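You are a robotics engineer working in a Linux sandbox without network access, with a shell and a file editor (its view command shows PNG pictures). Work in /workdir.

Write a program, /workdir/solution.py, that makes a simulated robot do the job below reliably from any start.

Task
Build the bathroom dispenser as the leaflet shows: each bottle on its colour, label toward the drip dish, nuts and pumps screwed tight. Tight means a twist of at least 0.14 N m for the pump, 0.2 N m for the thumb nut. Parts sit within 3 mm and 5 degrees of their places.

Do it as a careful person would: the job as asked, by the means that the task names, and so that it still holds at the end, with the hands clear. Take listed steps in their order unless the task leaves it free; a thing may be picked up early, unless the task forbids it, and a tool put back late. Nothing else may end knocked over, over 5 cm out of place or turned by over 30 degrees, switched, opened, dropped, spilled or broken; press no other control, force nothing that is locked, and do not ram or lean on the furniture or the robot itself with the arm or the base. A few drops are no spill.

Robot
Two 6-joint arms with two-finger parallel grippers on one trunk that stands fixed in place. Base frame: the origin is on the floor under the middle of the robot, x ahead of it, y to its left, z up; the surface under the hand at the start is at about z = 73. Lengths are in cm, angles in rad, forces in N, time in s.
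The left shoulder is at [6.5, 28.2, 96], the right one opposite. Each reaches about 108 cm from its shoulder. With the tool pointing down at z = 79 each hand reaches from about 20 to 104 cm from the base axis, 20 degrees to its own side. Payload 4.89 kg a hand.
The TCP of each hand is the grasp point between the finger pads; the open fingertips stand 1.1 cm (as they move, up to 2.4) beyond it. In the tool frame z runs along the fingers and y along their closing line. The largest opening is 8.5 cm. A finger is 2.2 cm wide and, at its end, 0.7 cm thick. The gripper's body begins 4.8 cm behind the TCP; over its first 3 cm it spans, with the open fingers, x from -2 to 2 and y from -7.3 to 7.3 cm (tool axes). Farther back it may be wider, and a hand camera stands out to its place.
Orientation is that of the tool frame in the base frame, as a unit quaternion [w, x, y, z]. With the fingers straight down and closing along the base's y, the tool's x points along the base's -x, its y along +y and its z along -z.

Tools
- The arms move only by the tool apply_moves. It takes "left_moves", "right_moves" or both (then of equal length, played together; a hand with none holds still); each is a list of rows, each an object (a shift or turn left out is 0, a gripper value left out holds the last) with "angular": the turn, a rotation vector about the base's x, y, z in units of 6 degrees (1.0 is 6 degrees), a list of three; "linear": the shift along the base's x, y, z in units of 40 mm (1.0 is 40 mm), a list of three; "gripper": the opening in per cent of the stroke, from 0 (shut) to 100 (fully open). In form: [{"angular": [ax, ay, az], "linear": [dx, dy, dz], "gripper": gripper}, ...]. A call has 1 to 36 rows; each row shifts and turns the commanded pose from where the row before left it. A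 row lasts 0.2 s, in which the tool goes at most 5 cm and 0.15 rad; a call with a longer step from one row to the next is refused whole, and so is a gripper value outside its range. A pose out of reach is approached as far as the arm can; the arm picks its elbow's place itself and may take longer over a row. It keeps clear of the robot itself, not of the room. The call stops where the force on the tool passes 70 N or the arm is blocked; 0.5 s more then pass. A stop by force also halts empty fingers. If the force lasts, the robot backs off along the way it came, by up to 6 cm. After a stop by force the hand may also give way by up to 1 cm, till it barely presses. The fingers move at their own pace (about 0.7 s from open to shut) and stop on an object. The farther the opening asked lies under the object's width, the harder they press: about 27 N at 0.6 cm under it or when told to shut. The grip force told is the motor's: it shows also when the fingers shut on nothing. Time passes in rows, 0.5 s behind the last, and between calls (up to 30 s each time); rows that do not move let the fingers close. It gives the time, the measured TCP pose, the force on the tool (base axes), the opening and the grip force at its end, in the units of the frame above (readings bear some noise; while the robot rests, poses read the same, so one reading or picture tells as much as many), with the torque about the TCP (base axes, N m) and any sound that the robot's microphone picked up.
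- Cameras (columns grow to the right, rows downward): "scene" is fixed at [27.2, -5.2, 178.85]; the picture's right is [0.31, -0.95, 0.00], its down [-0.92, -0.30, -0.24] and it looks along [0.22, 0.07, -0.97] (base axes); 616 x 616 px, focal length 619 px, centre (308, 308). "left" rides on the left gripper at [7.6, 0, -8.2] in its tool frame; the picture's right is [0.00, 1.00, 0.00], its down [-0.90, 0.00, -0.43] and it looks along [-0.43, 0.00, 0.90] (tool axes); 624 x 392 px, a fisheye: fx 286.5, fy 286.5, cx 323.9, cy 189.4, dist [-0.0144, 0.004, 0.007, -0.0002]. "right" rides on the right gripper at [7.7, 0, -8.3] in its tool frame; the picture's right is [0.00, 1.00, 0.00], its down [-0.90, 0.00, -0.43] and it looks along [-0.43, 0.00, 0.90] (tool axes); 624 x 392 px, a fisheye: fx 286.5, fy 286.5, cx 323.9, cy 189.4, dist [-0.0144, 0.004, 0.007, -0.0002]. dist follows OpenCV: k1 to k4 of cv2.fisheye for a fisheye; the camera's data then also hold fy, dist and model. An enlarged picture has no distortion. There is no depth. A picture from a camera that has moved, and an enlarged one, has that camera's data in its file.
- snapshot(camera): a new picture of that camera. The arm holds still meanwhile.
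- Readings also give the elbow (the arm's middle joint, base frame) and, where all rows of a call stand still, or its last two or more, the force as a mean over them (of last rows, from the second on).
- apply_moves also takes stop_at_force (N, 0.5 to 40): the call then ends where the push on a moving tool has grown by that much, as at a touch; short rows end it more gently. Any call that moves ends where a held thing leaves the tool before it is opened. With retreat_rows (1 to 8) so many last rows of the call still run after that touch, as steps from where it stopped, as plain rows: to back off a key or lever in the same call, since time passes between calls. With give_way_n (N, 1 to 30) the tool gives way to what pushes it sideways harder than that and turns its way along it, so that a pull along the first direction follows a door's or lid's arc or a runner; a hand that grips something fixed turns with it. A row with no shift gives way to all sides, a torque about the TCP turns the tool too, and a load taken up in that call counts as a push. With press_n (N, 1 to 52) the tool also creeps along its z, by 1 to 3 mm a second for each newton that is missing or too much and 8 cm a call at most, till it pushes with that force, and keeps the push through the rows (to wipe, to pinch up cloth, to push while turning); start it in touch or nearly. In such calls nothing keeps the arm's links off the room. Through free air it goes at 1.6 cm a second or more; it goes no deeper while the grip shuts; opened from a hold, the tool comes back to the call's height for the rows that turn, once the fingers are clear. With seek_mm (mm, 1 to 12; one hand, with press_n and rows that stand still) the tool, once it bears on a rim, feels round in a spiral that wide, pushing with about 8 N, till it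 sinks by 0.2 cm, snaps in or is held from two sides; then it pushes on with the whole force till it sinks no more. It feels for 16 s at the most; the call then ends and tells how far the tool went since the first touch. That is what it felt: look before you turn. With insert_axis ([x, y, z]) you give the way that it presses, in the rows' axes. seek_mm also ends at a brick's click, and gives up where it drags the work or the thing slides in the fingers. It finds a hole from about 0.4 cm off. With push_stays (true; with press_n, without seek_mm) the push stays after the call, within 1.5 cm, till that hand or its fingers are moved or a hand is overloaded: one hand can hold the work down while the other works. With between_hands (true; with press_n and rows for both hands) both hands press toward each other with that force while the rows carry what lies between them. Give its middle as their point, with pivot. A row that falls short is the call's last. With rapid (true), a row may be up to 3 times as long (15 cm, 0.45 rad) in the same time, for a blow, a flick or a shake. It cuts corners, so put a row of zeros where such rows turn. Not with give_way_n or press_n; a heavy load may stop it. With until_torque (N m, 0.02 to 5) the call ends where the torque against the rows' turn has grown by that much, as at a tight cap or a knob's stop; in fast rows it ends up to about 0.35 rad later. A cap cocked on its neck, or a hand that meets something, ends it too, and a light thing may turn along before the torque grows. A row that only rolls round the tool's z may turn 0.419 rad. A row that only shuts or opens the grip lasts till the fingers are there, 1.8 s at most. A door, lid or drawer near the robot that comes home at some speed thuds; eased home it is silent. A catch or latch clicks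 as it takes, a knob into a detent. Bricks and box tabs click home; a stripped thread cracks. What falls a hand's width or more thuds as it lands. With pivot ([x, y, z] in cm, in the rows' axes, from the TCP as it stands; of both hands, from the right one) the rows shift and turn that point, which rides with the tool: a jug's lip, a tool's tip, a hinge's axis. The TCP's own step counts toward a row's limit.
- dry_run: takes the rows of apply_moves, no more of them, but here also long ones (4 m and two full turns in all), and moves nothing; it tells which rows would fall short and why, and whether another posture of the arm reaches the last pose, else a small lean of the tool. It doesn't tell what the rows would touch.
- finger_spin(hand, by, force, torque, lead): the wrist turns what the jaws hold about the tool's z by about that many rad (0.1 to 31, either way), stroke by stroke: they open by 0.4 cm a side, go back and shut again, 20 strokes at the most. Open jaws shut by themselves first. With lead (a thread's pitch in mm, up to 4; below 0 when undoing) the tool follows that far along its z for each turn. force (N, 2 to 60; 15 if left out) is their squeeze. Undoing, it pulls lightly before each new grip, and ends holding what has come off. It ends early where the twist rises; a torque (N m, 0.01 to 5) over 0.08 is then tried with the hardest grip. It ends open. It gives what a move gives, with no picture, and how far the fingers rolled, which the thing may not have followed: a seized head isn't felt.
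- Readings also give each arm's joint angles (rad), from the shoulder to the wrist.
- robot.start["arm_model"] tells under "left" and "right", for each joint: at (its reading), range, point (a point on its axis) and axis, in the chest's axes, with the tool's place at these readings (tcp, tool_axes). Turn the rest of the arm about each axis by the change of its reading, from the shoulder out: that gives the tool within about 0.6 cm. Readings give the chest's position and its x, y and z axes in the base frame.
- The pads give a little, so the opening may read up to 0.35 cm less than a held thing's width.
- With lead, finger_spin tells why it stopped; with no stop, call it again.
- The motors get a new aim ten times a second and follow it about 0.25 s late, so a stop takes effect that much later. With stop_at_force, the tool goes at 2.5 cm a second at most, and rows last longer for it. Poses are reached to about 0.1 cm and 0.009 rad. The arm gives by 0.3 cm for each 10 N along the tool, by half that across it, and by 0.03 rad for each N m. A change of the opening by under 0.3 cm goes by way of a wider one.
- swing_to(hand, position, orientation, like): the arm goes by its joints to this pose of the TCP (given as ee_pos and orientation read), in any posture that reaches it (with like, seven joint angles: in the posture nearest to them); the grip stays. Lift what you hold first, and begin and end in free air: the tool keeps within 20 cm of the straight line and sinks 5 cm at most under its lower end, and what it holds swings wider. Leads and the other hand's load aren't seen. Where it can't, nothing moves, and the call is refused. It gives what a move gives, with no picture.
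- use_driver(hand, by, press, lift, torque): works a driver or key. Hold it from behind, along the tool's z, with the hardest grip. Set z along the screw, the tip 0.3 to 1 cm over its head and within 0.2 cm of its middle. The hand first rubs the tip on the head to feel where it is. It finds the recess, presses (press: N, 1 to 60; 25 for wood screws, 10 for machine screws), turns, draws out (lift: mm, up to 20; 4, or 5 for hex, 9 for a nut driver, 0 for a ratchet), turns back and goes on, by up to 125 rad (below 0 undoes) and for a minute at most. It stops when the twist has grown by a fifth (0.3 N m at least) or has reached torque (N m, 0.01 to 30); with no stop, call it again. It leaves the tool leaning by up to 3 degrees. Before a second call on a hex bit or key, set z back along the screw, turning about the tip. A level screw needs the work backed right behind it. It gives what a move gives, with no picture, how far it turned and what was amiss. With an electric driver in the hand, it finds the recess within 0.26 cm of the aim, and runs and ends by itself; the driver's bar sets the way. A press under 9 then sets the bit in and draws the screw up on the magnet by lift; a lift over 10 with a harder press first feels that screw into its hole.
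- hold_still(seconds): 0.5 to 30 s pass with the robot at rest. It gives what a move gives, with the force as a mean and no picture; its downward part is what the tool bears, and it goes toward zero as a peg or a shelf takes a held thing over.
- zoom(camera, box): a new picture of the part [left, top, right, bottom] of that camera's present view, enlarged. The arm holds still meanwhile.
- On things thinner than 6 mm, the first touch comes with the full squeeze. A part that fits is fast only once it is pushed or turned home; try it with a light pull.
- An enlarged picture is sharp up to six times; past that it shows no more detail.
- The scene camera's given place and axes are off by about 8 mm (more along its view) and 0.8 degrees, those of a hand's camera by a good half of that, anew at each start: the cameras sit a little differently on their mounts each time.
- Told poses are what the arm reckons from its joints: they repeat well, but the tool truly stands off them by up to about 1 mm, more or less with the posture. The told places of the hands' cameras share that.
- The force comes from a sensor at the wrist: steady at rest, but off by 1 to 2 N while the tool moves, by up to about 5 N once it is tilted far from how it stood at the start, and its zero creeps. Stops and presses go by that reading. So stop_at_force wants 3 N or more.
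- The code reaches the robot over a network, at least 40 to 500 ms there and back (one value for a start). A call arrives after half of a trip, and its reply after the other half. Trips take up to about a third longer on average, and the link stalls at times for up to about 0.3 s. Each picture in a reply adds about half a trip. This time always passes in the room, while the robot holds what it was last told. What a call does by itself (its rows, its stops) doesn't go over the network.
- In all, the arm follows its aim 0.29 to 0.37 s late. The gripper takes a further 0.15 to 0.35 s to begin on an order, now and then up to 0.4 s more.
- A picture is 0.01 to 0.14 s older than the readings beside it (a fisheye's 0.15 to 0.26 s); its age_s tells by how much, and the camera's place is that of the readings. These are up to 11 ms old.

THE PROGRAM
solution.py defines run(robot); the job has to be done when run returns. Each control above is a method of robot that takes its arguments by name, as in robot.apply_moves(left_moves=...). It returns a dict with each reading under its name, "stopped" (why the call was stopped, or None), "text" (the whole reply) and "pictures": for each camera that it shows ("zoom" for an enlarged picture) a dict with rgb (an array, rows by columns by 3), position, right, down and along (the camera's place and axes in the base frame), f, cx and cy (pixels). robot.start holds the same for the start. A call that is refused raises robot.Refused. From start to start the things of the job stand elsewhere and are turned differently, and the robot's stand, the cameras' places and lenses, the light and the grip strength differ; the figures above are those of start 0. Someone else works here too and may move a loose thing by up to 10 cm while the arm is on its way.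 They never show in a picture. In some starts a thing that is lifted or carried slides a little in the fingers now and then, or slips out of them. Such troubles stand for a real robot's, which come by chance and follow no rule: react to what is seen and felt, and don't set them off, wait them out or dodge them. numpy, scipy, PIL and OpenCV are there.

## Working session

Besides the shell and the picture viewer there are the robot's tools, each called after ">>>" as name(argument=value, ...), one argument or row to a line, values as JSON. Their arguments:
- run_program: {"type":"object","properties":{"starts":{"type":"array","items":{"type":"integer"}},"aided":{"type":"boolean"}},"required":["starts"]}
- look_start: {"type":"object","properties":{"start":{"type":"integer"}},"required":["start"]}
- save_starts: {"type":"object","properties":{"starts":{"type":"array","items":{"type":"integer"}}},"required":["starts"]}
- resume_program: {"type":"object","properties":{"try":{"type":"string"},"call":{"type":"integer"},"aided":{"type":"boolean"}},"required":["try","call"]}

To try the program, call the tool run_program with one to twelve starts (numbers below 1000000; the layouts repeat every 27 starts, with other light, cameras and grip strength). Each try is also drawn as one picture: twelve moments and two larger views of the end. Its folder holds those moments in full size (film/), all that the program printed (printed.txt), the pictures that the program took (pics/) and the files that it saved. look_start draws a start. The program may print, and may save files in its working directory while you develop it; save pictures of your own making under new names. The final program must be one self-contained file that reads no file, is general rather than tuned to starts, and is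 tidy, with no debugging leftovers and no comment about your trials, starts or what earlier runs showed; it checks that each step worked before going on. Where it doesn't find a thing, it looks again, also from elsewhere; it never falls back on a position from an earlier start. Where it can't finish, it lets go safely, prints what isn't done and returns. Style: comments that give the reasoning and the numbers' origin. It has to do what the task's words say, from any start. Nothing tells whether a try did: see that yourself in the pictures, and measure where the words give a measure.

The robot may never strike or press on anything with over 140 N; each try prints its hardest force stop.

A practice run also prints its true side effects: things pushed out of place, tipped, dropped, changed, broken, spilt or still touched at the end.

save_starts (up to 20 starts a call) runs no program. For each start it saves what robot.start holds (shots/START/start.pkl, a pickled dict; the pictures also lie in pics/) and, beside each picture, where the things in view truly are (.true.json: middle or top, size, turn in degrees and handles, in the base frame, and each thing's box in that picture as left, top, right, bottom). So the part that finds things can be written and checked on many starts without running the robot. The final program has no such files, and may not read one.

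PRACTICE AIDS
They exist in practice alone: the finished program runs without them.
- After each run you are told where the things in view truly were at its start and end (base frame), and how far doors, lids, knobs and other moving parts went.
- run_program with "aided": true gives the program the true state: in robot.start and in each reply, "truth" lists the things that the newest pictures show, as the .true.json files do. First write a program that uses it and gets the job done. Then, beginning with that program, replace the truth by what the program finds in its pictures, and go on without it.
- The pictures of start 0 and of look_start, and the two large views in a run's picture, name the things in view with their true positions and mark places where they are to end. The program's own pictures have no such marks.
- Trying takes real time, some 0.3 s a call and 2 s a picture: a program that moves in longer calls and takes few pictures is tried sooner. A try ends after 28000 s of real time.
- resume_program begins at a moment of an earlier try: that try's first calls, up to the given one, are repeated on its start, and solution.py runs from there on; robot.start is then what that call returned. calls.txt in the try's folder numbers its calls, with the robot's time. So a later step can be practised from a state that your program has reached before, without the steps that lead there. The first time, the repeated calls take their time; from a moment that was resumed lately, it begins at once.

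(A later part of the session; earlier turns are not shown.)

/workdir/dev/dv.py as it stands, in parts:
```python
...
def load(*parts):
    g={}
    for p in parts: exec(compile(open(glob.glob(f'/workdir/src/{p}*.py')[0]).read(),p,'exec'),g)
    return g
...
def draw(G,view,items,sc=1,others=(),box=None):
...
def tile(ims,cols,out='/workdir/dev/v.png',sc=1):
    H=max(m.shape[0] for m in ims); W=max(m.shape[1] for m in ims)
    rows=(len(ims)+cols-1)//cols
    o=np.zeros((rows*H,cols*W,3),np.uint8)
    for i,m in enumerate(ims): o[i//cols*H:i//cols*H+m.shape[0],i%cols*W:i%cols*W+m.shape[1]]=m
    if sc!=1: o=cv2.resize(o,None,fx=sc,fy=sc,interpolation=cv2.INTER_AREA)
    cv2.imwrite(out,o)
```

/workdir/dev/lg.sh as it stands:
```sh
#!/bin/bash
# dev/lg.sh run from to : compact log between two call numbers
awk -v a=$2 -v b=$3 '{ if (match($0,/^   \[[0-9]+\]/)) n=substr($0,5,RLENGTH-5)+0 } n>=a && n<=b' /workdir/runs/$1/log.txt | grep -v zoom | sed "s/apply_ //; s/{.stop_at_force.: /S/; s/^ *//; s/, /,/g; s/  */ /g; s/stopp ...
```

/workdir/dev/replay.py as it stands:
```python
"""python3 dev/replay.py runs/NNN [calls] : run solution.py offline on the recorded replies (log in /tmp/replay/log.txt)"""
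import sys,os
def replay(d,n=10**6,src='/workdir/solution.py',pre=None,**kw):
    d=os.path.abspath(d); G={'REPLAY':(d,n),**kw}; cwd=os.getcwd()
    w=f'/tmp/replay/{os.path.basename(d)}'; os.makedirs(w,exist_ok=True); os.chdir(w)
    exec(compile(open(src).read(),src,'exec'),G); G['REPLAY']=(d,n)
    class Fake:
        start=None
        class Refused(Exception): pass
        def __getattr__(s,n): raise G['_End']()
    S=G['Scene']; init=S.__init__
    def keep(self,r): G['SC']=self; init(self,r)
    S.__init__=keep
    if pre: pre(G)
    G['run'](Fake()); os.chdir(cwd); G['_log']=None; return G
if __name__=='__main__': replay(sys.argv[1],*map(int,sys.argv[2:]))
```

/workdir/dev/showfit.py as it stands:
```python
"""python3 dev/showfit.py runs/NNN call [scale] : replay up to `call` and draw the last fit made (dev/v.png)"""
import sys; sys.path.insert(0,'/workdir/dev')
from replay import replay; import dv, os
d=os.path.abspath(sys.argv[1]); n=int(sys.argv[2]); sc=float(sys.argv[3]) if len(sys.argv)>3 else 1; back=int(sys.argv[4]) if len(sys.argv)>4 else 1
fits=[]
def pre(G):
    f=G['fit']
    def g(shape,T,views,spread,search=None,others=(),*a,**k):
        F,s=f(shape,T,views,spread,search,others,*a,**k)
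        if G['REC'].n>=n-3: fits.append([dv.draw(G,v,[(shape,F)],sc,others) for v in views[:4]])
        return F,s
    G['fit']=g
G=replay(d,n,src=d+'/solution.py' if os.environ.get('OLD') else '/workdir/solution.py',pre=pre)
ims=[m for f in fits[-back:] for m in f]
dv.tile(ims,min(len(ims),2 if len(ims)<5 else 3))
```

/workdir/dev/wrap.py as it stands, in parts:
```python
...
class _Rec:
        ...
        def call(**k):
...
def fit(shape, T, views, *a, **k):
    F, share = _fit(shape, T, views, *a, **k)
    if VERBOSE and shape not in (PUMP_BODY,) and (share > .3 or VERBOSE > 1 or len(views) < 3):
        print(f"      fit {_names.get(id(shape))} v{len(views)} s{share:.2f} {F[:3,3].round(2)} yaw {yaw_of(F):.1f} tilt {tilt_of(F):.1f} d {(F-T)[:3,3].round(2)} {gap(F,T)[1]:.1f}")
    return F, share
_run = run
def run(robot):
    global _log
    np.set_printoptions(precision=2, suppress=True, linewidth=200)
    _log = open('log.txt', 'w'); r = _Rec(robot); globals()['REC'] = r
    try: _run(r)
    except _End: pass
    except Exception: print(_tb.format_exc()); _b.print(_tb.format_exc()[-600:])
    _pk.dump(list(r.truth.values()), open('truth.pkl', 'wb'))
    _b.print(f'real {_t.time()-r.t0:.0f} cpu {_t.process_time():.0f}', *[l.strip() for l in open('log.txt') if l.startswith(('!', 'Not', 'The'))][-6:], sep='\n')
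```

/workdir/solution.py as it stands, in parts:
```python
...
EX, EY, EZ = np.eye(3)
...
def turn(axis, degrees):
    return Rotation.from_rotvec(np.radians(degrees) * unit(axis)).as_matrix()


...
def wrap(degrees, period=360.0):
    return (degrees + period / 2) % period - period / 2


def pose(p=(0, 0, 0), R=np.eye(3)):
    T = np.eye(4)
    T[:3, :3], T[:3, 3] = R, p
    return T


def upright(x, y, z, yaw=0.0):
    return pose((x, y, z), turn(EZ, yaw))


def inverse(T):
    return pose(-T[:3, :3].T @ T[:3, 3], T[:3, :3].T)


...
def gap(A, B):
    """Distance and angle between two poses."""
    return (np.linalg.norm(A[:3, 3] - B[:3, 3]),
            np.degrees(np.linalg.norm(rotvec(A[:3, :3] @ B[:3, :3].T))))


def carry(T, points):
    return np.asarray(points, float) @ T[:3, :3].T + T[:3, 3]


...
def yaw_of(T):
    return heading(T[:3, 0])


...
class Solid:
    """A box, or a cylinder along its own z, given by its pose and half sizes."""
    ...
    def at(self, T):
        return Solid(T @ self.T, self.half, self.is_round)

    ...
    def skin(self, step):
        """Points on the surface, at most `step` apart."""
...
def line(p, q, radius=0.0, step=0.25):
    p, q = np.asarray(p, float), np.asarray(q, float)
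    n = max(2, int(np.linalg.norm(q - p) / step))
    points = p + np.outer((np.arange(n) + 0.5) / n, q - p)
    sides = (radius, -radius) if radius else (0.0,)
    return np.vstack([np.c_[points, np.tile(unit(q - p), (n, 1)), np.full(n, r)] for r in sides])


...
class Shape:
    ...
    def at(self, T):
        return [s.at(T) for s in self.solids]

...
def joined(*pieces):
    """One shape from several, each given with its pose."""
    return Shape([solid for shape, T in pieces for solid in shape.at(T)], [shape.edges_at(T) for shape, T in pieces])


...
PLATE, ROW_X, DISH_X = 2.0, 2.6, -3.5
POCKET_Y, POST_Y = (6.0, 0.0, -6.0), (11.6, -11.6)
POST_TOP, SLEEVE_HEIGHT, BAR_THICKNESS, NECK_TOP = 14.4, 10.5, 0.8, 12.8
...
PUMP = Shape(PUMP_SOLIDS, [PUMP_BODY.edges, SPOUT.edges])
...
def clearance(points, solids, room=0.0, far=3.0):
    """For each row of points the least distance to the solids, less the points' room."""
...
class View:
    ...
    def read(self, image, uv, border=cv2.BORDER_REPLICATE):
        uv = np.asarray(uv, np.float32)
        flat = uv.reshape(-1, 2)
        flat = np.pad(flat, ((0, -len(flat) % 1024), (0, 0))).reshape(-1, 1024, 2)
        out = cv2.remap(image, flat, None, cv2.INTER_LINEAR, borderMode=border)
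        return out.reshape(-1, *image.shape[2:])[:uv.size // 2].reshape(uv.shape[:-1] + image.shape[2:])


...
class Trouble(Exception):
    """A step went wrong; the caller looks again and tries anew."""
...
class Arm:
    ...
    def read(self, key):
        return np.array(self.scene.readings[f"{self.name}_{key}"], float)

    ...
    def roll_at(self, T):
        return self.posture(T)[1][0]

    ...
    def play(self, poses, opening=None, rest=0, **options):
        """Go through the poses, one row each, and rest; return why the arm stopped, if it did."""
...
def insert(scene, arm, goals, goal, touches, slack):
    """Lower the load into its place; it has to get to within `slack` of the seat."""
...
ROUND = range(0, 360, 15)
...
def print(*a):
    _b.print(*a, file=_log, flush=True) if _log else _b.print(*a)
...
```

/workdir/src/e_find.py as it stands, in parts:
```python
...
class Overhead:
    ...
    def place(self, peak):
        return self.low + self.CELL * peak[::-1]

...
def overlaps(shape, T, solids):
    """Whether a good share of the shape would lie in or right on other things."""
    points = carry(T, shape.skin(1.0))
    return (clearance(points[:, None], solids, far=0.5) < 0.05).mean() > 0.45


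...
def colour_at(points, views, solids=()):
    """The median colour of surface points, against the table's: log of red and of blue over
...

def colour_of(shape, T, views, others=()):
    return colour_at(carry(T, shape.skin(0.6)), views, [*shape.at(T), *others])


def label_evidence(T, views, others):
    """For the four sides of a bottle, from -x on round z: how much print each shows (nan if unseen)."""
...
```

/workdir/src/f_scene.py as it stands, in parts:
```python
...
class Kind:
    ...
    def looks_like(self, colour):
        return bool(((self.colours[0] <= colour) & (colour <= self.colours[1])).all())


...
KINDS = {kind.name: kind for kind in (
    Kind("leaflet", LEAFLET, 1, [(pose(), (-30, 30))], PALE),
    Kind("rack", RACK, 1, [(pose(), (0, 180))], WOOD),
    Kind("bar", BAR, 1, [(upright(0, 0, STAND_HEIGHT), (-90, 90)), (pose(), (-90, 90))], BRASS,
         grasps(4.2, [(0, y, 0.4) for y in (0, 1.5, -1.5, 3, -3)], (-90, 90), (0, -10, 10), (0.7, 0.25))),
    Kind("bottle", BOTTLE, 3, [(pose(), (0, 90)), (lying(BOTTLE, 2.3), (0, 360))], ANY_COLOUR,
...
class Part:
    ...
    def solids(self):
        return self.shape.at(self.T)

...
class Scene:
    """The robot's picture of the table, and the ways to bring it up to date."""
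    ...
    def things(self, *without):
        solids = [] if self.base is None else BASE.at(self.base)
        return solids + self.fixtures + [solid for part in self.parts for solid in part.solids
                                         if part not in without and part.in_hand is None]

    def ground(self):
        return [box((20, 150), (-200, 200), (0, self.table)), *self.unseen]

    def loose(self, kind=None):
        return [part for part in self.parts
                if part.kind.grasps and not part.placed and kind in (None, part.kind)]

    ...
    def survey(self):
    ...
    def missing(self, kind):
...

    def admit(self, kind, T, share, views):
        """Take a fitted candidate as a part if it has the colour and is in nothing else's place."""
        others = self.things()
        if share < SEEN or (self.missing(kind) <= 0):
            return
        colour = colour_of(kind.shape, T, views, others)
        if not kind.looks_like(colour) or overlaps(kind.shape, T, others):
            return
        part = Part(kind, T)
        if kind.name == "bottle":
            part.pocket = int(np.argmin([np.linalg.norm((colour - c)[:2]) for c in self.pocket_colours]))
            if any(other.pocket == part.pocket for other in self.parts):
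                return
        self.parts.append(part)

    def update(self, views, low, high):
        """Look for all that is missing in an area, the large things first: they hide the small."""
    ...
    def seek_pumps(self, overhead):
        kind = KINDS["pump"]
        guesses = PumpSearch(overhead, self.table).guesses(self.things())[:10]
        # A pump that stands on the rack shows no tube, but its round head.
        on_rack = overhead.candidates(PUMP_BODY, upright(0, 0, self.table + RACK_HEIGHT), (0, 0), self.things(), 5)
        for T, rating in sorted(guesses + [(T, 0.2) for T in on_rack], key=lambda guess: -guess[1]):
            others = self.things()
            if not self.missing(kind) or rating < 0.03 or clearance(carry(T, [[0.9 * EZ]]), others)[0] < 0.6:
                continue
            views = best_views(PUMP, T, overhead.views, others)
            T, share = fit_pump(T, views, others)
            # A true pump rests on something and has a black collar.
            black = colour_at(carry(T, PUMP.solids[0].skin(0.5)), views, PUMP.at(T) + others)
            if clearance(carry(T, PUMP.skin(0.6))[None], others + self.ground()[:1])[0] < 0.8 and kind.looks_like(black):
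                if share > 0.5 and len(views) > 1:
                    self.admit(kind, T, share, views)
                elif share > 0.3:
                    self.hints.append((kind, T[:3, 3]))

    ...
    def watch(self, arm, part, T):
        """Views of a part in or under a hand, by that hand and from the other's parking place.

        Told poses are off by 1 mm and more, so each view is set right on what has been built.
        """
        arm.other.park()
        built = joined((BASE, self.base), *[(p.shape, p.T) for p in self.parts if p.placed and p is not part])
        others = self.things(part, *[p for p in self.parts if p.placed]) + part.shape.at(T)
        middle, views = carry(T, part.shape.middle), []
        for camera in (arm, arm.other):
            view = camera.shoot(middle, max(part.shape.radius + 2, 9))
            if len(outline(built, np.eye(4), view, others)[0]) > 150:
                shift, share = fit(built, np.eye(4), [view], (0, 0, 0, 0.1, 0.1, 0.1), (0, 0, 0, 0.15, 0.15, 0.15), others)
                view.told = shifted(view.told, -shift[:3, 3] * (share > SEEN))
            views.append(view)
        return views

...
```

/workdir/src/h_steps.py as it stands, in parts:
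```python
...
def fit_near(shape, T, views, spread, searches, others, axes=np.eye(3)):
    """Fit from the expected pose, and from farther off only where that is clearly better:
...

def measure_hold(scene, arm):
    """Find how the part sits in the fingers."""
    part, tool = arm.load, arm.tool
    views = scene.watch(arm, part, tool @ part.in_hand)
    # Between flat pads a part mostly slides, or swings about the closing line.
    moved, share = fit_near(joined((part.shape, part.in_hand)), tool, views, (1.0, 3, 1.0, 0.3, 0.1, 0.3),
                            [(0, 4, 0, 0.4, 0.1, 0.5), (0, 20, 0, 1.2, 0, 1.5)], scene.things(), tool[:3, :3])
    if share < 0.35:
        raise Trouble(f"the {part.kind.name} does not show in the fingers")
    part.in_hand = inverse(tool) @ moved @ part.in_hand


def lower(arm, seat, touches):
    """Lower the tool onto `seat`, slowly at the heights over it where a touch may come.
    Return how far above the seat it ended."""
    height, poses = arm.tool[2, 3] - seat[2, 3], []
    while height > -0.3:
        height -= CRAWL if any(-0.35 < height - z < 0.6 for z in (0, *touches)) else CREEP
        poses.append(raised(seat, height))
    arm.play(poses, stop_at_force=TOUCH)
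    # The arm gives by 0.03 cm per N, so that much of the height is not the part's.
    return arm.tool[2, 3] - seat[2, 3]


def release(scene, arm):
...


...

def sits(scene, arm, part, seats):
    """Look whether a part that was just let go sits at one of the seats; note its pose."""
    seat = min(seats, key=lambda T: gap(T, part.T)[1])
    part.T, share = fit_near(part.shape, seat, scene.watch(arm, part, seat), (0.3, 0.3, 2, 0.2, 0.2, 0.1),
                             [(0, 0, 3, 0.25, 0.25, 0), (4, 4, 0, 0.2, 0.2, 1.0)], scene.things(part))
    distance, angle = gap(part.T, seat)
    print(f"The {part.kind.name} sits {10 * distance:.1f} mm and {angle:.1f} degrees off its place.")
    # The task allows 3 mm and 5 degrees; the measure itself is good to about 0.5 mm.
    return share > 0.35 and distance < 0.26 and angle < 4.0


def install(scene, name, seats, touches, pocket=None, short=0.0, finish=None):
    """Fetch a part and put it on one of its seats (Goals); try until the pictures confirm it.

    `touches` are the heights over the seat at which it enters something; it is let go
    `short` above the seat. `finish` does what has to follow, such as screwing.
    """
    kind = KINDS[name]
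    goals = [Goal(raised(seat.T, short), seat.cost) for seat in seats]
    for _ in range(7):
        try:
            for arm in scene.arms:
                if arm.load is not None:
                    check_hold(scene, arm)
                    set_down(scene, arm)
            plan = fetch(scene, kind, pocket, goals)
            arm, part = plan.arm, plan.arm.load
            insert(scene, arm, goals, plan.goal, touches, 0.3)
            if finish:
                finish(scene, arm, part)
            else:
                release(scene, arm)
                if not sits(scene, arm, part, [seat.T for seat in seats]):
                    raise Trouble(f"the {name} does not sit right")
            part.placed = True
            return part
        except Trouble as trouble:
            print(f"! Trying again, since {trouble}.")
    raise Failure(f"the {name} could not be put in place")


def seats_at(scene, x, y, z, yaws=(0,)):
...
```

```bash
cd /workdir && dev/lg.sh 018_start0 45 75 110 | grep -v "v1 s0... \[-\?0" | head -36;  dev/lg.sh 018_start0 130 156 110 | grep -v "l n3"; ls runs/018_start0/pics | head -3
```

```text
[45] 101s l n16 p[48.67,25.07,83.15] F[0.2,0.5,0.1] Tz0.0 op5.45/0.1 
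fit DISH v1 s0.78 [53.01 25.13 72.99] yaw 88.0 tilt 0.0 d [-0.09 0.31 0.01] 0.0
[47] 102s l n3 p[48.5,25.34,79.68] F[0.1,-0.4,0.6] Tz0.04 op5.45/0.1 
[48] 105s l n8 S7.0} p[48.48,25.34,76.16] F[-0.5,0.3,0.4] Tz0.0 op5.45/0.1 
[49] 107s l n1 p[48.48,25.33,76.18] F[-0.3,0.6,5.2] Tz0.02 op3.6/26.6 
[50] 108s l n4 S25} p[48.46,25.32,77.59] F[-0.4,0.4,-1.7] Tz0.0 op3.6/26.3 
[51] 109s l n1 p[48.45,25.32,78.13] F[-1.1,0.0,-1.6] Tz0.0 op3.6/27.0 
[52] 116s l n28 p[52.52,10.61,81.14] F[-0.4,0.1,-1.2] Tz0.0 op3.6/26.5 
fit None v2 s0.52 [52.49 10.45 81.14] yaw 89.6 tilt 179.4 d [-0.02 -0.09 -0. ] 0.7
fit None v2 s0.55 [52.46 10.96 81.19] yaw 89.8 tilt 179.8 d [-0.05 0.43 0.04] 0.1
fit None v2 s0.55 [52.46 11.14 81.19] yaw 90.0 tilt 178.9 d [-0.05 0.61 0.04] 0.9
[55] 118s l n3 p[52.48,10.71,81.16] F[0.1,-0.5,-1.4] Tz0.0 op3.6/26.6 
[56] 121s l n13 S7.0} p[52.53,10.71,78.78] F[0.0,-0.7,0.2] Tz0.0 op3.6/26.9 STOP11
The dish stopped 0.6 cm short; lifting it to try again.
[57] 122s l n3 p[52.47,10.74,81.13] F[-0.3,-0.3,-1.9] Tz0.01 op3.6/26.3 
[58] 123s l n3 p[52.47,10.75,81.16] F[-0.8,-0.3,-1.2] Tz0.0 op3.6/26.4 
fit None v2 s0.49 [52.49 10.75 81.1 ] yaw 90.0 tilt 179.2 d [ 0.02 0.08 -0.06] 0.5
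fit None v2 s0.50 [52.47 10.39 81.15] yaw 90.6 tilt 177.7 d [ 0.01 -0.28 -0.02] 1.9
fit None v2 s0.53 [52.45 11.39 81.16] yaw 90.7 tilt 177.6 d [-0.01 0.71 -0.01] 1.9
[61] 125s l n3 p[52.51,10.61,81.23] F[-0.6,0.0,-0.9] Tz0.01 op3.6/26.3 
[62] 128s l n13 S7.0} p[52.48,10.58,78.75] F[0.1,-0.7,-0.9] Tz0.02 op3.6/26.8 STOP11
The dish stopped 0.5 cm short; lifting it to try again.
[63] 130s l n3 p[52.49,10.62,81.22] F[-0.2,-0.1,-1.0] Tz0.02 op3.6/26.6 
[64] 131s l n3 p[52.48,10.62,81.2] F[0.0,0.0,-1.1] Tz0.0 op3.6/26.5 
fit None v2 s0.52 [52.47 10.59 81.25] yaw 90.7 tilt 178.2 d [-0. 0.05 0.04] 0.9
fit None v2 s0.55 [52.47 11.08 81.23] yaw 90.6 tilt 178.4 d [-0. 0.54 0.03] 0.6
fit None v2 s0.50 [52.48 9.39 81.22] yaw 90.5 tilt 178.6 d [ 0.01 -1.15 0.02] 0.5
[67] 133s l n3 p[52.46,10.63,81.17] F[0.2,0.0,-1.6] Tz0.01 op3.6/26.7 
[68] 136s l n13 S7.0} p[52.67,10.54,78.75] F[0.5,-0.5,0.1] Tz0.02 op3.6/26.6 STOP11
The dish stopped 0.6 cm short; lifting it to try again.
[69] 137s l n3 p[52.4,10.67,81.17] F[-0.7,-0.7,-1.3] Tz0.02 op3.6/26.6 
[70] 139s l n3 p[52.53,10.57,81.19] F[-0.3,-0.5,-1.3] Tz0.02 op3.6/26.2 
fit None v2 s0.51 [52.53 10.81 81.1 ] yaw 90.3 tilt 178.7 d [ 0.01 0.31 -0.09] 1.0
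fit None v2 s0.51 [52.49 10.15 81.19] yaw 90.7 tilt 177.1 d [-0.03 -0.34 -0.01] 2.5
fit None v2 s0.53 [52.52 11.5 81.13] yaw 90.4 tilt 178.5 d [ 0. 1.01 -0.06] 1.2
[73] 141s l n3 p[52.42,10.24,81.27] F[-0.1,0.6,-1.4] Tz0.02 op3.6/26.7 
[130] 239s l n18 p[58.58,0.12,87.78] F[0.3,-0.5,-2.2] Tz0.0 op4.67/26.4 
fit None v1 s0.61 [ 0.11 -0.16 0.14] yaw -0.0 tilt 0.0 d [ 0.11 -0.16 0.14] 0.0
fit None v1 s0.81 [-0.02 -0.04 0.06] yaw -0.0 tilt 0.0 d [-0.02 -0.04 0.06] 0.0
fit None v2 s0.66 [58.55 0.22 87.6 ] yaw -91.6 tilt 179.2 d [-0.02 0.18 -0.18] 1.5
fit None v2 s0.66 [58.58 0.32 87.54] yaw -90.9 tilt 179.5 d [ 0.01 0.27 -0.25] 0.8
fit None v2 s0.66 [58.58 0.31 87.54] yaw -90.9 tilt 179.5 d [ 0.01 0.27 -0.25] 0.8
[134] 243s l n13 S7.0} p[58.58,0.02,85.6] F[0.0,-0.2,-1.8] Tz0.02 op4.64/26.4 STOP10
The bottle stopped 0.6 cm short; lifting it to try again.
fit None v1 s0.60 [ 0.13 -0.18 0.14] yaw 0.0 tilt 0.0 d [ 0.13 -0.18 0.14] 0.0
fit None v1 s0.78 [-0.07 -0.06 0.1 ] yaw 0.0 tilt 0.0 d [-0.07 -0.06 0.1 ] 0.0
fit None v2 s0.64 [58.55 -0.17 87.98] yaw -90.2 tilt 179.4 d [ 0.02 -0.04 -0.01] 1.6
fit None v2 s0.64 [58.54 -0.19 87.99] yaw -89.9 tilt 179.4 d [ 0.02 -0.06 0. ] 1.3
fit None v2 s0.64 [58.55 -0.17 87.98] yaw -90.2 tilt 179.4 d [ 0.02 -0.04 -0.01] 1.6
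[140] 251s l n13 S7.0} p[58.47,-0.01,85.59] F[0.2,0.0,-2.5] Tz-0.03 op4.6/25.3 STOP11
The bottle stopped 0.6 cm short; lifting it to try again.
fit None v1 s0.59 [ 0.13 -0.17 0.13] yaw 0.0 tilt 0.0 d [ 0.13 -0.17 0.13] 0.0
fit None v1 s0.81 [-0.03 -0.05 0.06] yaw -0.0 tilt 0.0 d [-0.03 -0.05 0.06] 0.0
fit None v2 s0.64 [58.5 -0.1 87.97] yaw -88.4 tilt 178.7 d [-0.06 -0.02 -0.01] 1.9
fit None v2 s0.64 [58.49 -0.11 87.98] yaw -88.3 tilt 178.6 d [-0.07 -0.03 0. ] 1.8
fit None v2 s0.64 [58.5 -0.09 87.96] yaw -88.4 tilt 178.7 d [-0.06 -0.02 -0.01] 1.9
[146] 258s l n13 S7.0} p[58.7,0.01,85.9] F[0.6,-1.0,-2.9] Tz0.01 op4.6/25.9 STOP10
The bottle stopped 0.9 cm short; lifting it to try again.
fit None v1 s0.82 [-0.03 -0.05 0.07] yaw -0.0 tilt 0.0 d [-0.03 -0.05 0.07] 0.0
fit None v2 s0.64 [58.66 -0.06 87.89] yaw -84.3 tilt 176.3 d [ 0.04 0.03 -0.06] 2.6
fit None v2 s0.65 [58.67 -0.04 87.88] yaw -84.6 tilt 176.3 d [ 0.04 0.05 -0.08] 2.3
fit None v2 s0.64 [58.66 -0.06 87.89] yaw -84.3 tilt 176.3 d [ 0.04 0.03 -0.06] 2.6
[152] 266s l n13 S7.0} p[58.49,0.01,84.91] F[1.4,1.7,3.4] Tz-0.03 op4.6/25.6 
[153] 268s l n1 p[58.48,0.01,84.92] F[0.7,-0.3,-0.1] Tz0.01 op5.48/0.1 
[154] 270s l n7 p[58.39,0.13,91.59] F[0.1,-0.5,-0.6] Tz0.01 op5.48/0.1 
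fit None v1 s0.67 [ 0.04 -0.11 0.12] yaw 0.0 tilt 0.0 d [ 0.04 -0.11 0.12] 0.0
fit None v1 s0.81 [-0.03 -0.05 0.06] yaw -0.0 tilt 0.0 d [-0.03 -0.05 0.06] 0.0
fit BOTTLE v2 s0.75 [58.52 0.14 74.78] yaw 0.3 tilt 0.2 d [-0.02 0.14 -0.16] 0.4
The bottle sits 2.1 mm and 0.4 degrees off its place.
000_left.json
000_left.png
000_right.json
```

```bash
cd /workdir && OLD=1 python3 dev/showfit.py runs/018_start0 60 1 1 >/dev/null; cp dev/v.png /tmp/a.png; OLD=1 python3 dev/showfit.py runs/018_start0 138 1 1 > /dev/null; python3 -c "
import cv2,numpy as np
cv2.imwrite('dev/v.png',np.vstack([cv2.imread('/tmp/a.png'),cv2.imread('dev/v.png')]))"
```

```text
(no output)
```

View /workdir/dev/v.png

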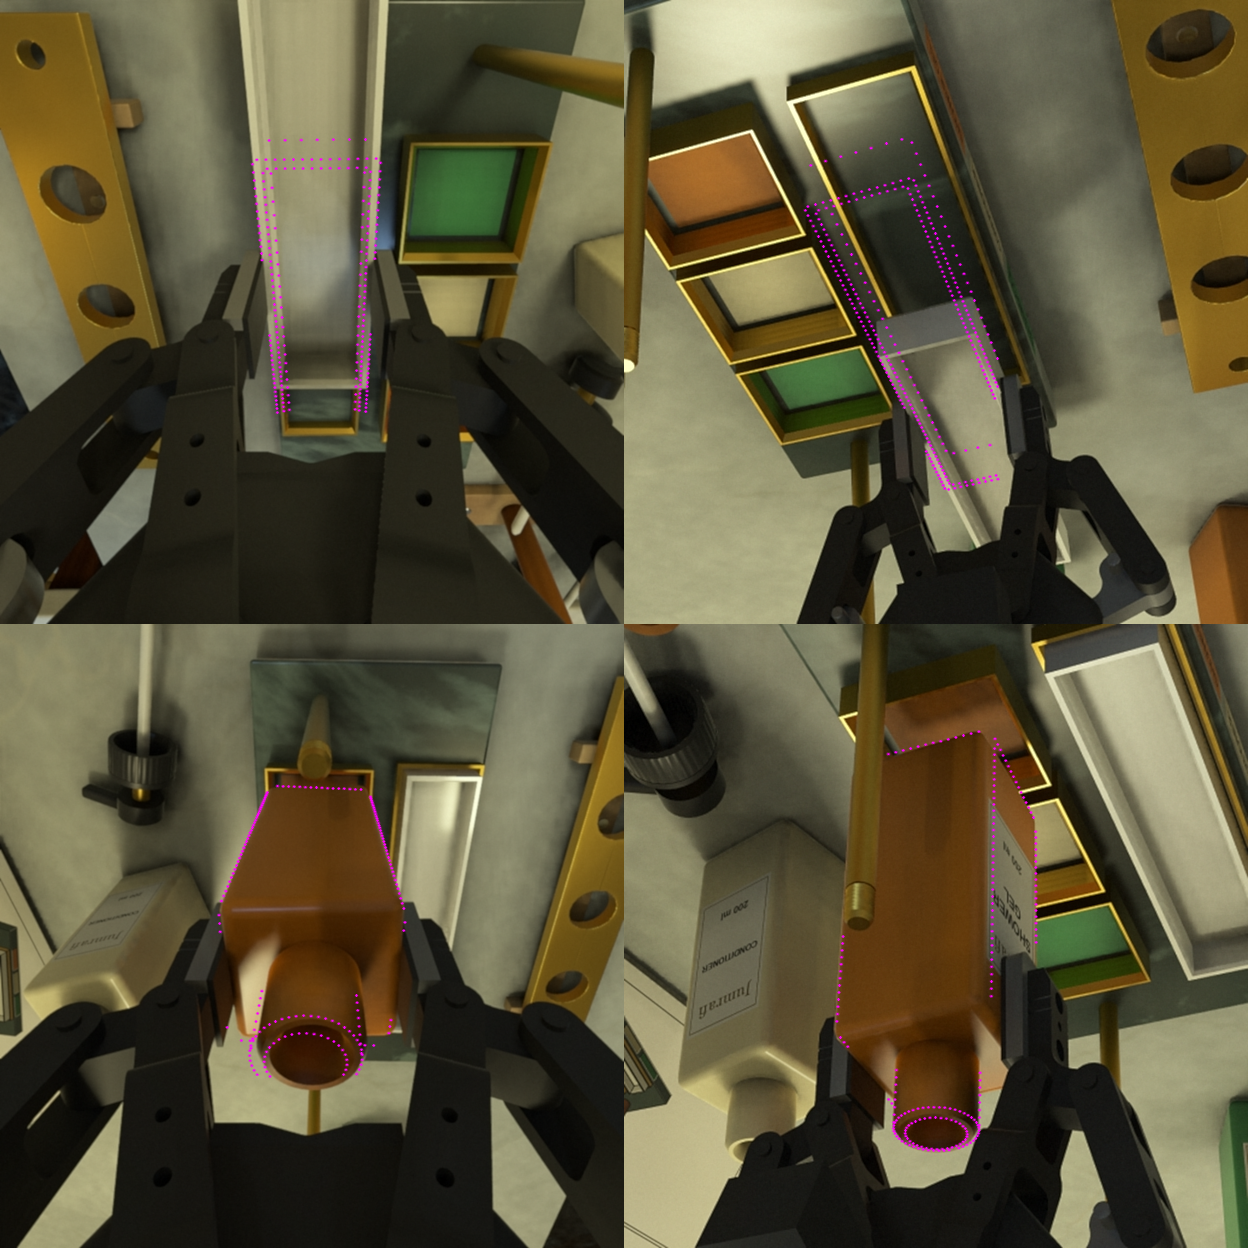

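```bash
cd /workdir && cat > /tmp/t3.py <<'E'
import sys; sys.path.insert(0,'/workdir/dev')
from replay import replay; import dv, numpy as np
ims=[]
def pre(G):
    f=G['fit']
    def g(shape,T,views,spread,search=None,others=(),*a,**k):
        F,s=f(shape,T,views,spread,search,others,*a,**k)
        n=G['REC'].n
        if n==46 and shape is G['DISH']: ims.append(dv.draw(G,views[0],[(shape,F)],1,others))
        if n==137 and len(views)==1: ims.extend([dv.draw(G,views[0],[(shape,T)],1,others),dv.draw(G,views[0],[(shape,F)],1,others)])
        if n==54 and len(views)==2 and len(ims)<2: ims.append(dv.draw(G,views[0],[(shape,T)],1,others))
        return F,s
    G['fit']=g
G=replay('runs/018_start0',137,src='/workdir/runs/018_start0/solution.py',pre=pre)
dv.tile(ims,2)
for a in G['SC'].arms: print(a.offset,a.mount[:3,3],np.degrees(G['rotvec'](a.mount[:3,:3])))
print(G['SC'].base)
E
python3 /tmp/t3.py | tail -6
```

```text
[-0.01 -0.08  0.  ] [ 0.26 -0.   -1.15] [-0.69 -0.27  0.28]
[ 0.01  0.08 -0.  ] [ 0.26 -0.36 -1.07] [-0.1   0.36  0.33]
[[ 1.    0.    0.   55.95]
 [-0.    1.   -0.    6.  ]
 [-0.    0.    1.   72.94]
 [ 0.    0.    0.    1.  ]]
```

View /workdir/dev/v.png

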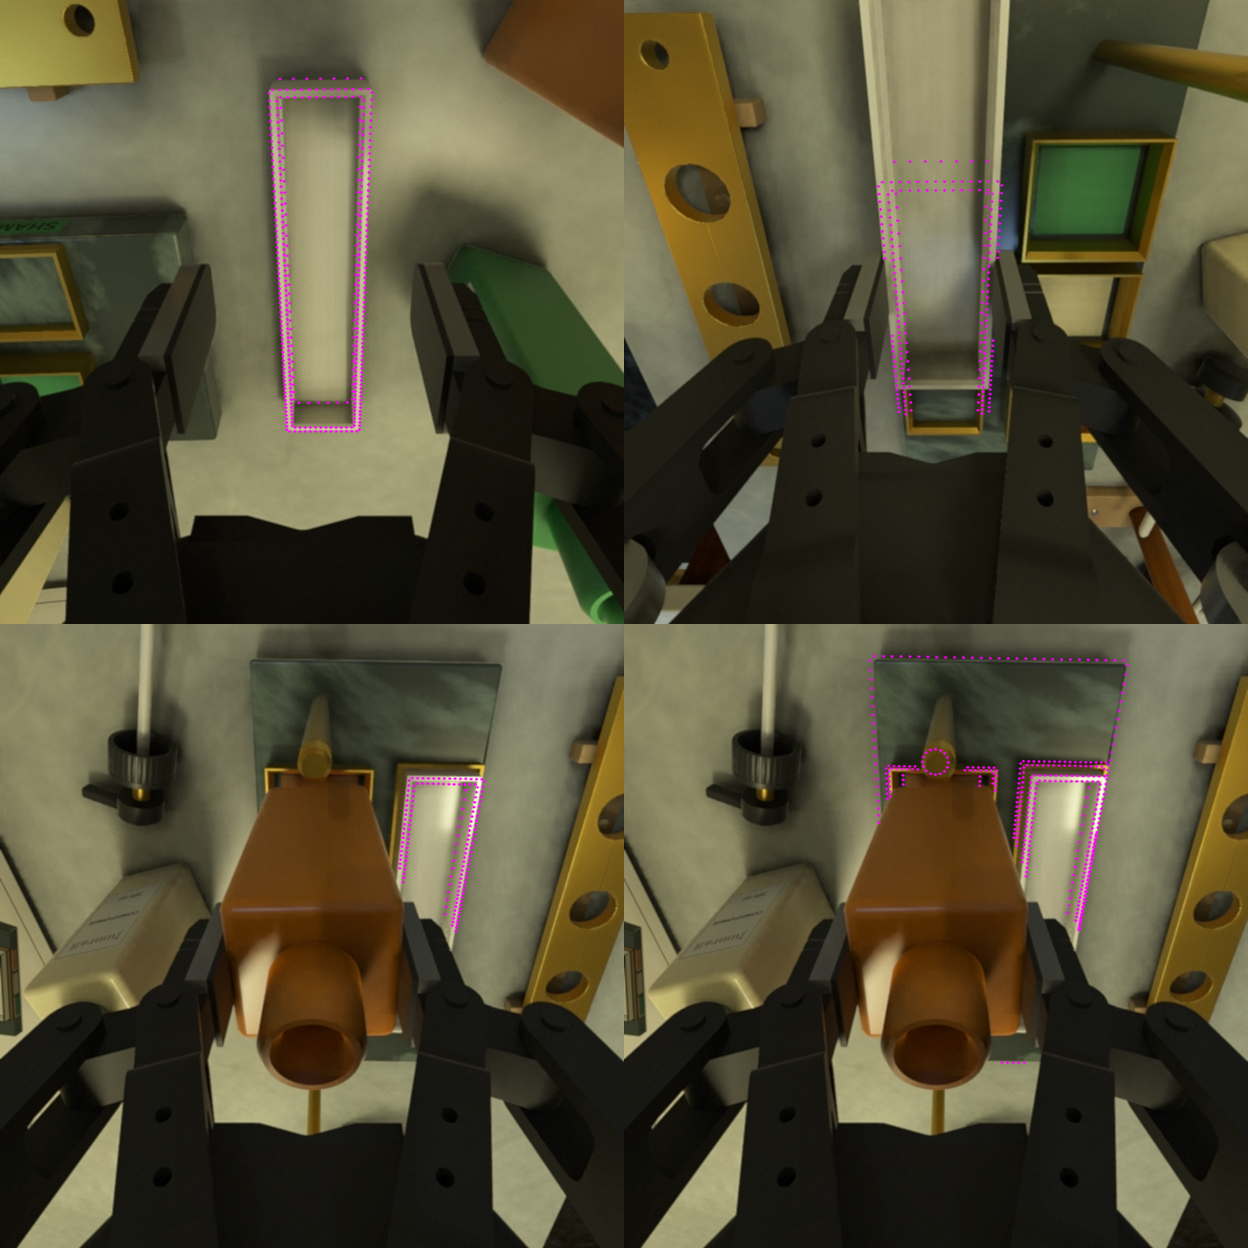

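```bash
cd /workdir && cat > dev/ed.py <<'E'
def sub(f,a,b):
    f='/workdir/'+f; t=open(f).read(); assert t.count(a)==1,(f,t.count(a),a); open(f,'w').write(t.replace(a,b))
def block(f,a,z,b):
    """replace from the text a up to (not including) the text z (None: the end)"""
    f='/workdir/'+f; t=open(f).read(); assert t.count(a)==1,(f,t.count(a),a); i=t.index(a); j=len(t) if z is None else t.index(z,i+1)
    open(f,'w').write(t[:i]+b+t[j:])
E
cat > /tmp/e.py <<'E'
import sys; sys.path.insert(0,'/workdir/dev')
from ed import *
sub('src/f_scene.py',"        others = self.things(part, *[p for p in self.parts if p.placed]) + part.shape.at(T)\n",
"        others = [solid for p in self.loose() if p is not part for solid in p.solids] + self.fixtures + part.shape.at(T)\n")
sub('src/e_find.py','''def colour_of(shape, T, views, others=()):
    return colour_at(carry(T, shape.skin(0.6)), views, [*shape.at(T), *others])
''','''def colour_of(shape, T, views, others=()):
    # A pump is known by its collar; its tube is pale.
    points = shape.solids[0].skin(0.5) if shape is PUMP else shape.skin(0.6)
    return colour_at(carry(T, points), views, [*shape.at(T), *others])
''')
sub('src/f_scene.py','''        return bool(((self.colours[0] <= colour) & (colour <= self.colours[1])).all())
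''','''        """False only if the colour was seen and is wrong."""
        return not ((colour < self.colours[0]) | (colour > self.colours[1])).any()
''')
sub('src/f_scene.py',"        if not kind.looks_like(colour) or overlaps(kind.shape, T, others):",
"        if np.isnan(colour).any() or not kind.looks_like(colour) or overlaps(kind.shape, T, others):")
sub('src/f_scene.py','''            black = colour_at(carry(T, PUMP.solids[0].skin(0.5)), views, PUMP.at(T) + others)
            if clearance(carry(T, PUMP.skin(0.6))[None], others + self.ground()[:1])[0] < 0.8 and kind.looks_like(black):
''','''            rests = clearance(carry(T, PUMP.skin(0.6))[None], others + self.ground()[:1])[0] < 0.8
            if rests and kind.looks_like(colour_of(PUMP, T, views, others)):
''')
block('src/h_steps.py','def measure_hold','def lower(','''def measure_hold(scene, arm):
    """Find how the part sits in the fingers."""
    part, tool = arm.load, arm.tool
    views, others = scene.watch(arm, part, tool @ part.in_hand), scene.things()
    # Between flat pads a part mostly slides, or swings about the closing line.
    shape, spread = joined((part.shape, part.in_hand)), (1.0, 3, 1.0, 0.3, 0.1, 0.3)
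    moved, share = fit_near(shape, tool, views, spread, [(0, 4, 0, 0.4, 0.1, 0.5), (0, 20, 0, 1.2, 0, 1.5)],
                            others, tool[:3, :3])
    # A long part may be held far from the place meant, and its sides look the same all along.
    ends = np.percentile(shape.skin(1.0)[:, 0], (0, 100))
    if share < 0.65:
        for slide in np.arange(-ends[1], -ends[0], 1.5):
            far = fit(shape, tool @ pose(slide * EX), views, spread, (0, 4, 0, 0.8, 0, 0.4), others, tool[:3, :3])
            if far[1] > share + 0.04:
                moved, share = far
    if share < 0.35:
        raise Trouble(f"the {part.kind.name} does not show in the fingers")
    part.in_hand = inverse(tool) @ moved @ part.in_hand


''')
block('src/h_steps.py','def sits(','def install(','''def sits(scene, arm, part, seats):
    """Look whether a part that was just let go sits at one of the seats; note its pose."""
    seat = min(seats, key=lambda T: gap(T, part.T)[1])
    part.T, share = fit_near(part.shape, seat, scene.watch(arm, part, seat), (0.3, 0.3, 2, 0.2, 0.2, 0.1),
                             [(0, 0, 3, 0.25, 0.25, 0), (4, 4, 0, 0.2, 0.2, 1.0)], scene.things(part))
    distance, angle = gap(part.T, seat)
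    print(f"The {part.kind.name} sits {10 * distance:.1f} mm and {angle:.1f} degrees off its place.")
    # The task allows 3 mm and 5 degrees; the measure itself is good to about 0.5 mm.
    if share < 0.35 or distance > 0.26 or angle > 4.0:
        return False
    part.T = upright(*part.T[:2, 3], seat[2, 3], yaw_of(part.T))
    return True


''')
sub('dev/wrap.py',"_run = run\n",'''def _dump(sc, name):
    _pk.dump(dict(start=REC.start0, base=sc.base, table=sc.table, pocket_colours=sc.pocket_colours, bare=sc.bare,
        fixtures=[(s.T, s.half, s.is_round) for s in sc.fixtures], unseen=[(s.T, s.half, s.is_round) for s in sc.unseen],
        parts=[(p.kind.name, {k: v for k, v in vars(p).items() if k not in ('kind', 'shape')}) for p in sc.parts],
        arms=[(a.offset, a.mount, a.grey) for a in sc.arms]), open(name, 'wb'))
def _load(sc, name):
    d = _pk.load(open(name, 'rb')); now = sc.readings; REC.start0 = d['start']
    for k in ('base', 'table', 'pocket_colours', 'bare'): setattr(sc, k, d[k])
    sc.fixtures, sc.unseen = [[Solid(*s) for s in d[k]] for k in ('fixtures', 'unseen')]
    for n, v in d['parts']: p = Part(KINDS[n], None); vars(p).update(v); sc.parts.append(p)
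    for a, v in zip(sc.arms, d['arms']): a.offset, a.mount, a.grey = v
RESUME = globals().get('RESUME')   # a state file
_install, _survey, _init = install, Scene.survey, Scene.__init__
def install(scene, name, seats, *a, **k):
    if RESUME and any(p.placed and p.kind.name == name and np.linalg.norm((p.T - seats[0].T)[:2, 3]) < 1 for p in scene.parts): return
    r = _install(scene, name, seats, *a, **k); _dump(scene, f'state{REC.n + REC.n0}.pkl'); print('STATE', name, REC.n + REC.n0); return r
def _new_survey(sc):
    if RESUME: _load(sc, RESUME)
    else:
        _survey(sc); _dump(sc, f'state{REC.n}.pkl'); print('STATE survey', REC.n, {k.name: sc.missing(k) for k in KINDS.values() if sc.missing(k)})
Scene.survey = _new_survey
def _new_init(sc, robot):
    REC.start0 = {k: v for k, v in robot.start.items() if k != 'truth'}; REC.n0 = 0; now = robot.start
    if RESUME: robot.start = _pk.load(open(RESUME, 'rb'))['start']; REC.n0 = int(RESUME.split('state')[-1][:-4])
    _init(sc, robot); robot.start = now
    if 'left_ee_pos' in now: sc.readings = now
    elif RESUME: sc.readings = robot.hold_still(seconds=0.5)
    globals()['SC'] = sc
Scene.__init__ = _new_init
_run = run
''')
sub('dev/wrap.py',"    _b.print(f'real {_t.time()-r.t0:.0f} cpu {_t.process_time():.0f}', *[l.strip() for l in open('log.txt') if l.startswith(('!', 'Not', 'The'))][-6:], sep='\\n')",
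"    _b.print(f'real {_t.time()-r.t0:.0f} cpu {_t.process_time():.0f}', *[l.strip()[:90] for l in open('log.txt') if l.startswith(('!', 'Not'))][-4:], sep='\\n')")
E
python3 /tmp/e.py
cat > dev/build.py <<'E'
"""python3 dev/build.py [R=runs/NNN/stateN.pkl] [extra dev files...] : src/*.py (+extras) -> solution.py"""
import glob,sys
t=''.join(open(f).read() for f in sorted(glob.glob('/workdir/src/*.py')))
for f in sys.argv[1:]:
    t+='\n\n'+(f"RESUME = '/workdir/{f[2:]}'" if f.startswith('R=') else open('/workdir/dev/'+f).read())
compile(t,'solution.py','exec')
open('/workdir/solution.py','w').write(t); print(len(t.split('\n')),'lines')
E
cat > /tmp/t4.py <<'E'
import sys; sys.path.insert(0,'/workdir/dev')
from replay import replay; import pickle
G=replay('runs/018_start2',src='/workdir/runs/018_start2/solution.py'); sc=G['SC']
pickle.dump(dict(start=G['REC'].start, base=sc.base, table=sc.table, pocket_colours=sc.pocket_colours, bare=sc.bare,
        fixtures=[(s.T, s.half, s.is_round) for s in sc.fixtures], unseen=[(s.T, s.half, s.is_round) for s in sc.unseen],
        parts=[(p.kind.name, {k: v for k, v in vars(p).items() if k not in ('kind', 'shape')}) for p in sc.parts],
        arms=[(a.offset, a.mount, a.grey) for a in sc.arms]), open('/workdir/runs/018_start2/state184.pkl', 'wb'))
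E
python3 /tmp/t4.py | head -1
cat > dev/s3.py <<'E'
def _nut(scene, arm, part):
    def say(t): print('   >>', t, arm.tool[:3,3], arm.read('contact_force'), arm.read('torque'), round(arm.roll_at(arm.tool)))
    say('seated')
    scene.watch(arm, part, arm.tool @ part.in_hand)
    r = arm.roll_at(arm.tool)
    for k in range(4):
        T = arm.tool
        if arm.roll_at(T) > 110: break
        arm.play([pose(T[:3,3], turn(EZ, -15*(i+1)) @ T[:3,:3]) for i in range(3)], press_n=5); say('turned')
    scene.watch(arm, part, arm.tool @ part.in_hand)
    for k in range(6):
        r = arm.call('finger_spin', hand=arm.name, by=6.28, force=15, torque=0.3, lead=1.25); say('spun')
        scene.watch(arm, part, arm.tool @ part.in_hand)
        if 'twist' in r['text'] or 'torque' in r['text'].replace('_torque',''): break
    release(scene, arm); scene.watch(arm, part, part.T)
def run(robot):
    scene = Scene(robot); scene.survey()
    install(scene, "nut", seats_at(scene, ROW_X, POST_Y[1], POST_TOP - 1.1, ROUND), [1.1, 0.6], finish=_nut)
_ins = insert
def insert(scene, arm, goals, goal, touches, slack): _ins(scene, arm, goals, goal, touches, 1.5)
E
python3 dev/build.py R=runs/018_start2/state184.pkl s3.py wrap.py
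```

```text
real 43 cpu 53
2004 lines
```

>>> resume_program(
  try="018_start2",
  call=184,
  aided=true,
)

```text
start 2: the program ran to its end; ended at 647 s after 42 calls; force stops 0; side effects: none; picture: runs/019_start2/film.png
truly, at the start (base frame, cm): shampoo bottle middle [52.7, 25.6, 79.4], turned 115.0 degrees; conditioner bottle middle [43.5, 22.1, 79.4], turned -82.0 degrees; shower gel bottle middle [43.0, 14.4, 79.4], turned -124.0 degrees; teak sleeve middle [60.0, -24.5, 79.0], turned 90.0 degrees; teak sleeve middle [67.0, -24.5, 79.0], turned 91.0 degrees; drip dish middle [68.1, 16.7, 73.9], turned 104.0 degrees; lock bar middle [42.6, -4.2, 74.6], turned -90.0 degrees; thumb nut middle [39.6, -33.0, 74.0], turned 163.0 degrees; thumb nut middle [35.9, -14.7, 74.0], turned -157.0 degrees; pump middle [54.6, -23.9, 74.7], turned -61.0 degrees; pump middle [85.4, -41.5, 75.1], turned -147.0 degrees; pump middle [69.6, -13.3, 74.3], turned 22.0 degrees; dispenser base middle [56.0, -4.0, 80.2], turned -90.0 degrees; block battery middle [58.5, -51.5, 73.9], turned -90.0 degrees; fuse middle [67.5, -51.5, 74.1], turned -90.0 degrees; leaflet middle [84.2, -4.2, 86.3], turned -91.0 degrees
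truly, at the end (base frame, cm): shampoo bottle middle [58.6, 2.0, 81.4], turned -89.0 degrees; conditioner bottle middle [58.6, -4.0, 81.4], turned -91.0 degrees; shower gel bottle middle [58.6, -10.0, 81.4], turned -90.0 degrees; teak sleeve middle [58.6, -15.6, 80.2], turned 138.0 degrees; teak sleeve middle [58.7, 7.6, 80.2], turned 149.0 degrees; drip dish middle [52.5, -4.0, 75.9], turned 90.0 degrees; lock bar middle [58.7, -4.0, 85.9], turned -90.0 degrees; thumb nut middle [39.6, -33.0, 74.0], turned 163.0 degrees; thumb nut middle [58.6, -15.6, 87.3], turned 172.0 degrees; pump middle [54.6, -23.9, 74.7], turned -61.0 degrees; pump middle [85.4, -41.5, 75.1], turned -147.0 degrees; pump middle [69.6, -13.3, 74.3], turned 22.0 degrees; dispenser base middle [56.0, -4.0, 80.2], turned -90.0 degrees; leaflet middle [84.2, -4.2, 86.3], turned -91.0 degrees; flask handle middle [53.5, 43.8, 78.8], turned -90.0 degrees; steel lid middle [43.0, 44.5, 75.3], turned -90.0 degrees
real 345 cpu 7
```

```bash
cd /workdir && dev/lg.sh 019_start2 0 99 420 | grep -v "^fit None v1" | cut -c1-420
```

```text
[1] 417s l n12 p[47.55,26.29,110.64] F[1.4,2.5,-0.1] Tz-0.17 op8.51/0.0 
[2] 421s r n14 p[35.89,-14.62,82.78] F[0.9,-0.6,0.9] Tz0.01 op4.35/0.0 
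fit NUT v1 s0.96 [ 35.97 -14.57 73.04] yaw -0.5 tilt 0.0 d [-0.01 0.02 0. ] 0.2
[4] 423s r n3 p[35.94,-14.6,79.41] F[0.8,-0.1,1.7] Tz-0.01 op4.35/0.1 
[5] 426s r n8 S7.0} p[35.94,-14.62,75.76] F[1.1,-0.1,0.9] Tz0.0 op4.35/0.1 
[6] 428s r n1 p[35.94,-14.62,75.77] F[1.6,-0.5,0.3] Tz-0.02 op2.69/27.1 
[7] 429s r n4 S25} p[35.94,-14.59,77.27] F[1.5,-0.3,-0.4] Tz-0.01 op2.69/27.6 
[8] 430s r n1 p[35.95,-14.59,77.81] F[0.9,-1.0,-0.2] Tz0.0 op2.69/27.6 
[9] 434s r n14 p[58.58,-15.5,92.09] F[0.7,-0.9,0.1] Tz0.0 op2.69/27.6 
fit None v2 s0.86 [ 58.55 -15.49 92.21] yaw -165.1 tilt 179.7 d [-0.09 0.02 0.11] 0.3
[12] 438s r n3 p[58.64,-15.41,91.98] F[1.4,-0.9,0.1] Tz0.01 op2.69/28.1 
[13] 440s r n14 S7.0} p[58.59,-15.54,89.86] F[0.4,-0.2,1.3] Tz0.02 op2.69/27.6 STOP9
>> seated [ 58.65 -15.54 89.87] [ 0.4 -0.2 1.3] [0.07 0.07 0.02] -1
[16] 444s r n3 {'press_n': 5} p[58.6,-15.54,89.84] F[-3.6,0.4,5.5] Tz0.04 op2.69/27.5 
>> turned [ 58.66 -15.54 89.85] [-3.6 0.4 5.5] [0.04 0.26 0.04] 44
[17] 445s r n3 {'press_n': 5} p[58.59,-15.54,89.82] F[-1.1,2.2,3.2] Tz0.02 op2.69/28.0 
>> turned [ 58.65 -15.54 89.83] [-1.1 2.2 3.2] [0.13 0.16 0.02] 89
[18] 447s r n3 {'press_n': 5} p[58.59,-15.54,89.81] F[-2.0,1.9,2.9] Tz0.04 op2.69/28.2 
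>> turned [ 58.65 -15.54 89.82] [-2. 1.9 2.9] [0.08 0.14 0.04] 134
[21] 477s finger r n0 {'by': 6.28,'force': 15,'torque': 0.3,'lead': 1.25} p[58.63,-15.5,89.7] F[1.1,-0.6,0.9] Tz-0.01 op4.08/0.0 fingers rolled: 6.283 strokes: 3
>> spun [ 58.69 -15.5 89.71] [ 1.1 -0.6 0.9] [ 0.09 0.15 -0.01] 134
[24] 509s finger r n0 {'by': 6.28,'force': 15,'torque': 0.3,'lead': 1.25} p[58.62,-15.56,89.59] F[1.1,0.0,1.1] Tz0.0 op4.08/0.0 fingers rolled: 6.283 strokes: 3
>> spun [ 58.68 -15.56 89.6 ] [1.1 0. 1.1] [-0.01 0.14 0. ] 133
[27] 540s finger r n0 {'by': 6.28,'force': 15,'torque': 0.3,'lead': 1.25} p[58.61,-15.52,89.52] F[0.9,-0.1,1.1] Tz0.0 op4.08/0.0 fingers rolled: 6.283 strokes: 3
>> spun [ 58.67 -15.52 89.53] [ 0.9 -0.1 1.1] [0.03 0.13 0. ] 133
[30] 571s finger r n0 {'by': 6.28,'force': 15,'torque': 0.3,'lead': 1.25} p[58.51,-15.59,89.41] F[1.4,0.2,0.9] Tz-0.01 op4.03/0.0 fingers rolled: 6.283 strokes: 3
>> spun [ 58.57 -15.59 89.42] [1.4 0.2 0.9] [-0.03 0.17 -0.01] 133
[33] 602s finger r n0 {'by': 6.28,'force': 15,'torque': 0.3,'lead': 1.25} p[58.58,-15.55,89.33] F[1.1,-0.3,1.2] Tz-0.01 op4.03/0.0 fingers rolled: 6.283 strokes: 3
>> spun [ 58.64 -15.55 89.34] [ 1.1 -0.3 1.2] [ 0.04 0.15 -0.01] 133
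[36] 639s finger r n0 {'by': 6.28,'force': 15,'torque': 0.3,'lead': 1.25} p[58.59,-15.56,89.32] F[0.5,0.1,0.6] Tz-0.01 op3.97/0.1 the twist at the wrist rose to the torque asked for fingers rolled: 3.84 strokes: 4 stopped: the twist at the wrist rose to the torque asked for
>> spun [ 58.65 -15.56 89.33] [0.5 0.1 0.6] [-0.02 0.09 -0.01] 10
[39] 643s r n1 p[58.59,-15.56,89.32] F[0.4,0.2,0.8] Tz-0.01 op3.52/0.1 
[40] 645s r n7 p[58.54,-15.56,96.28] F[0.8,-0.1,0.6] Tz0.0 op3.52/0.0 
STATE nut 226
```

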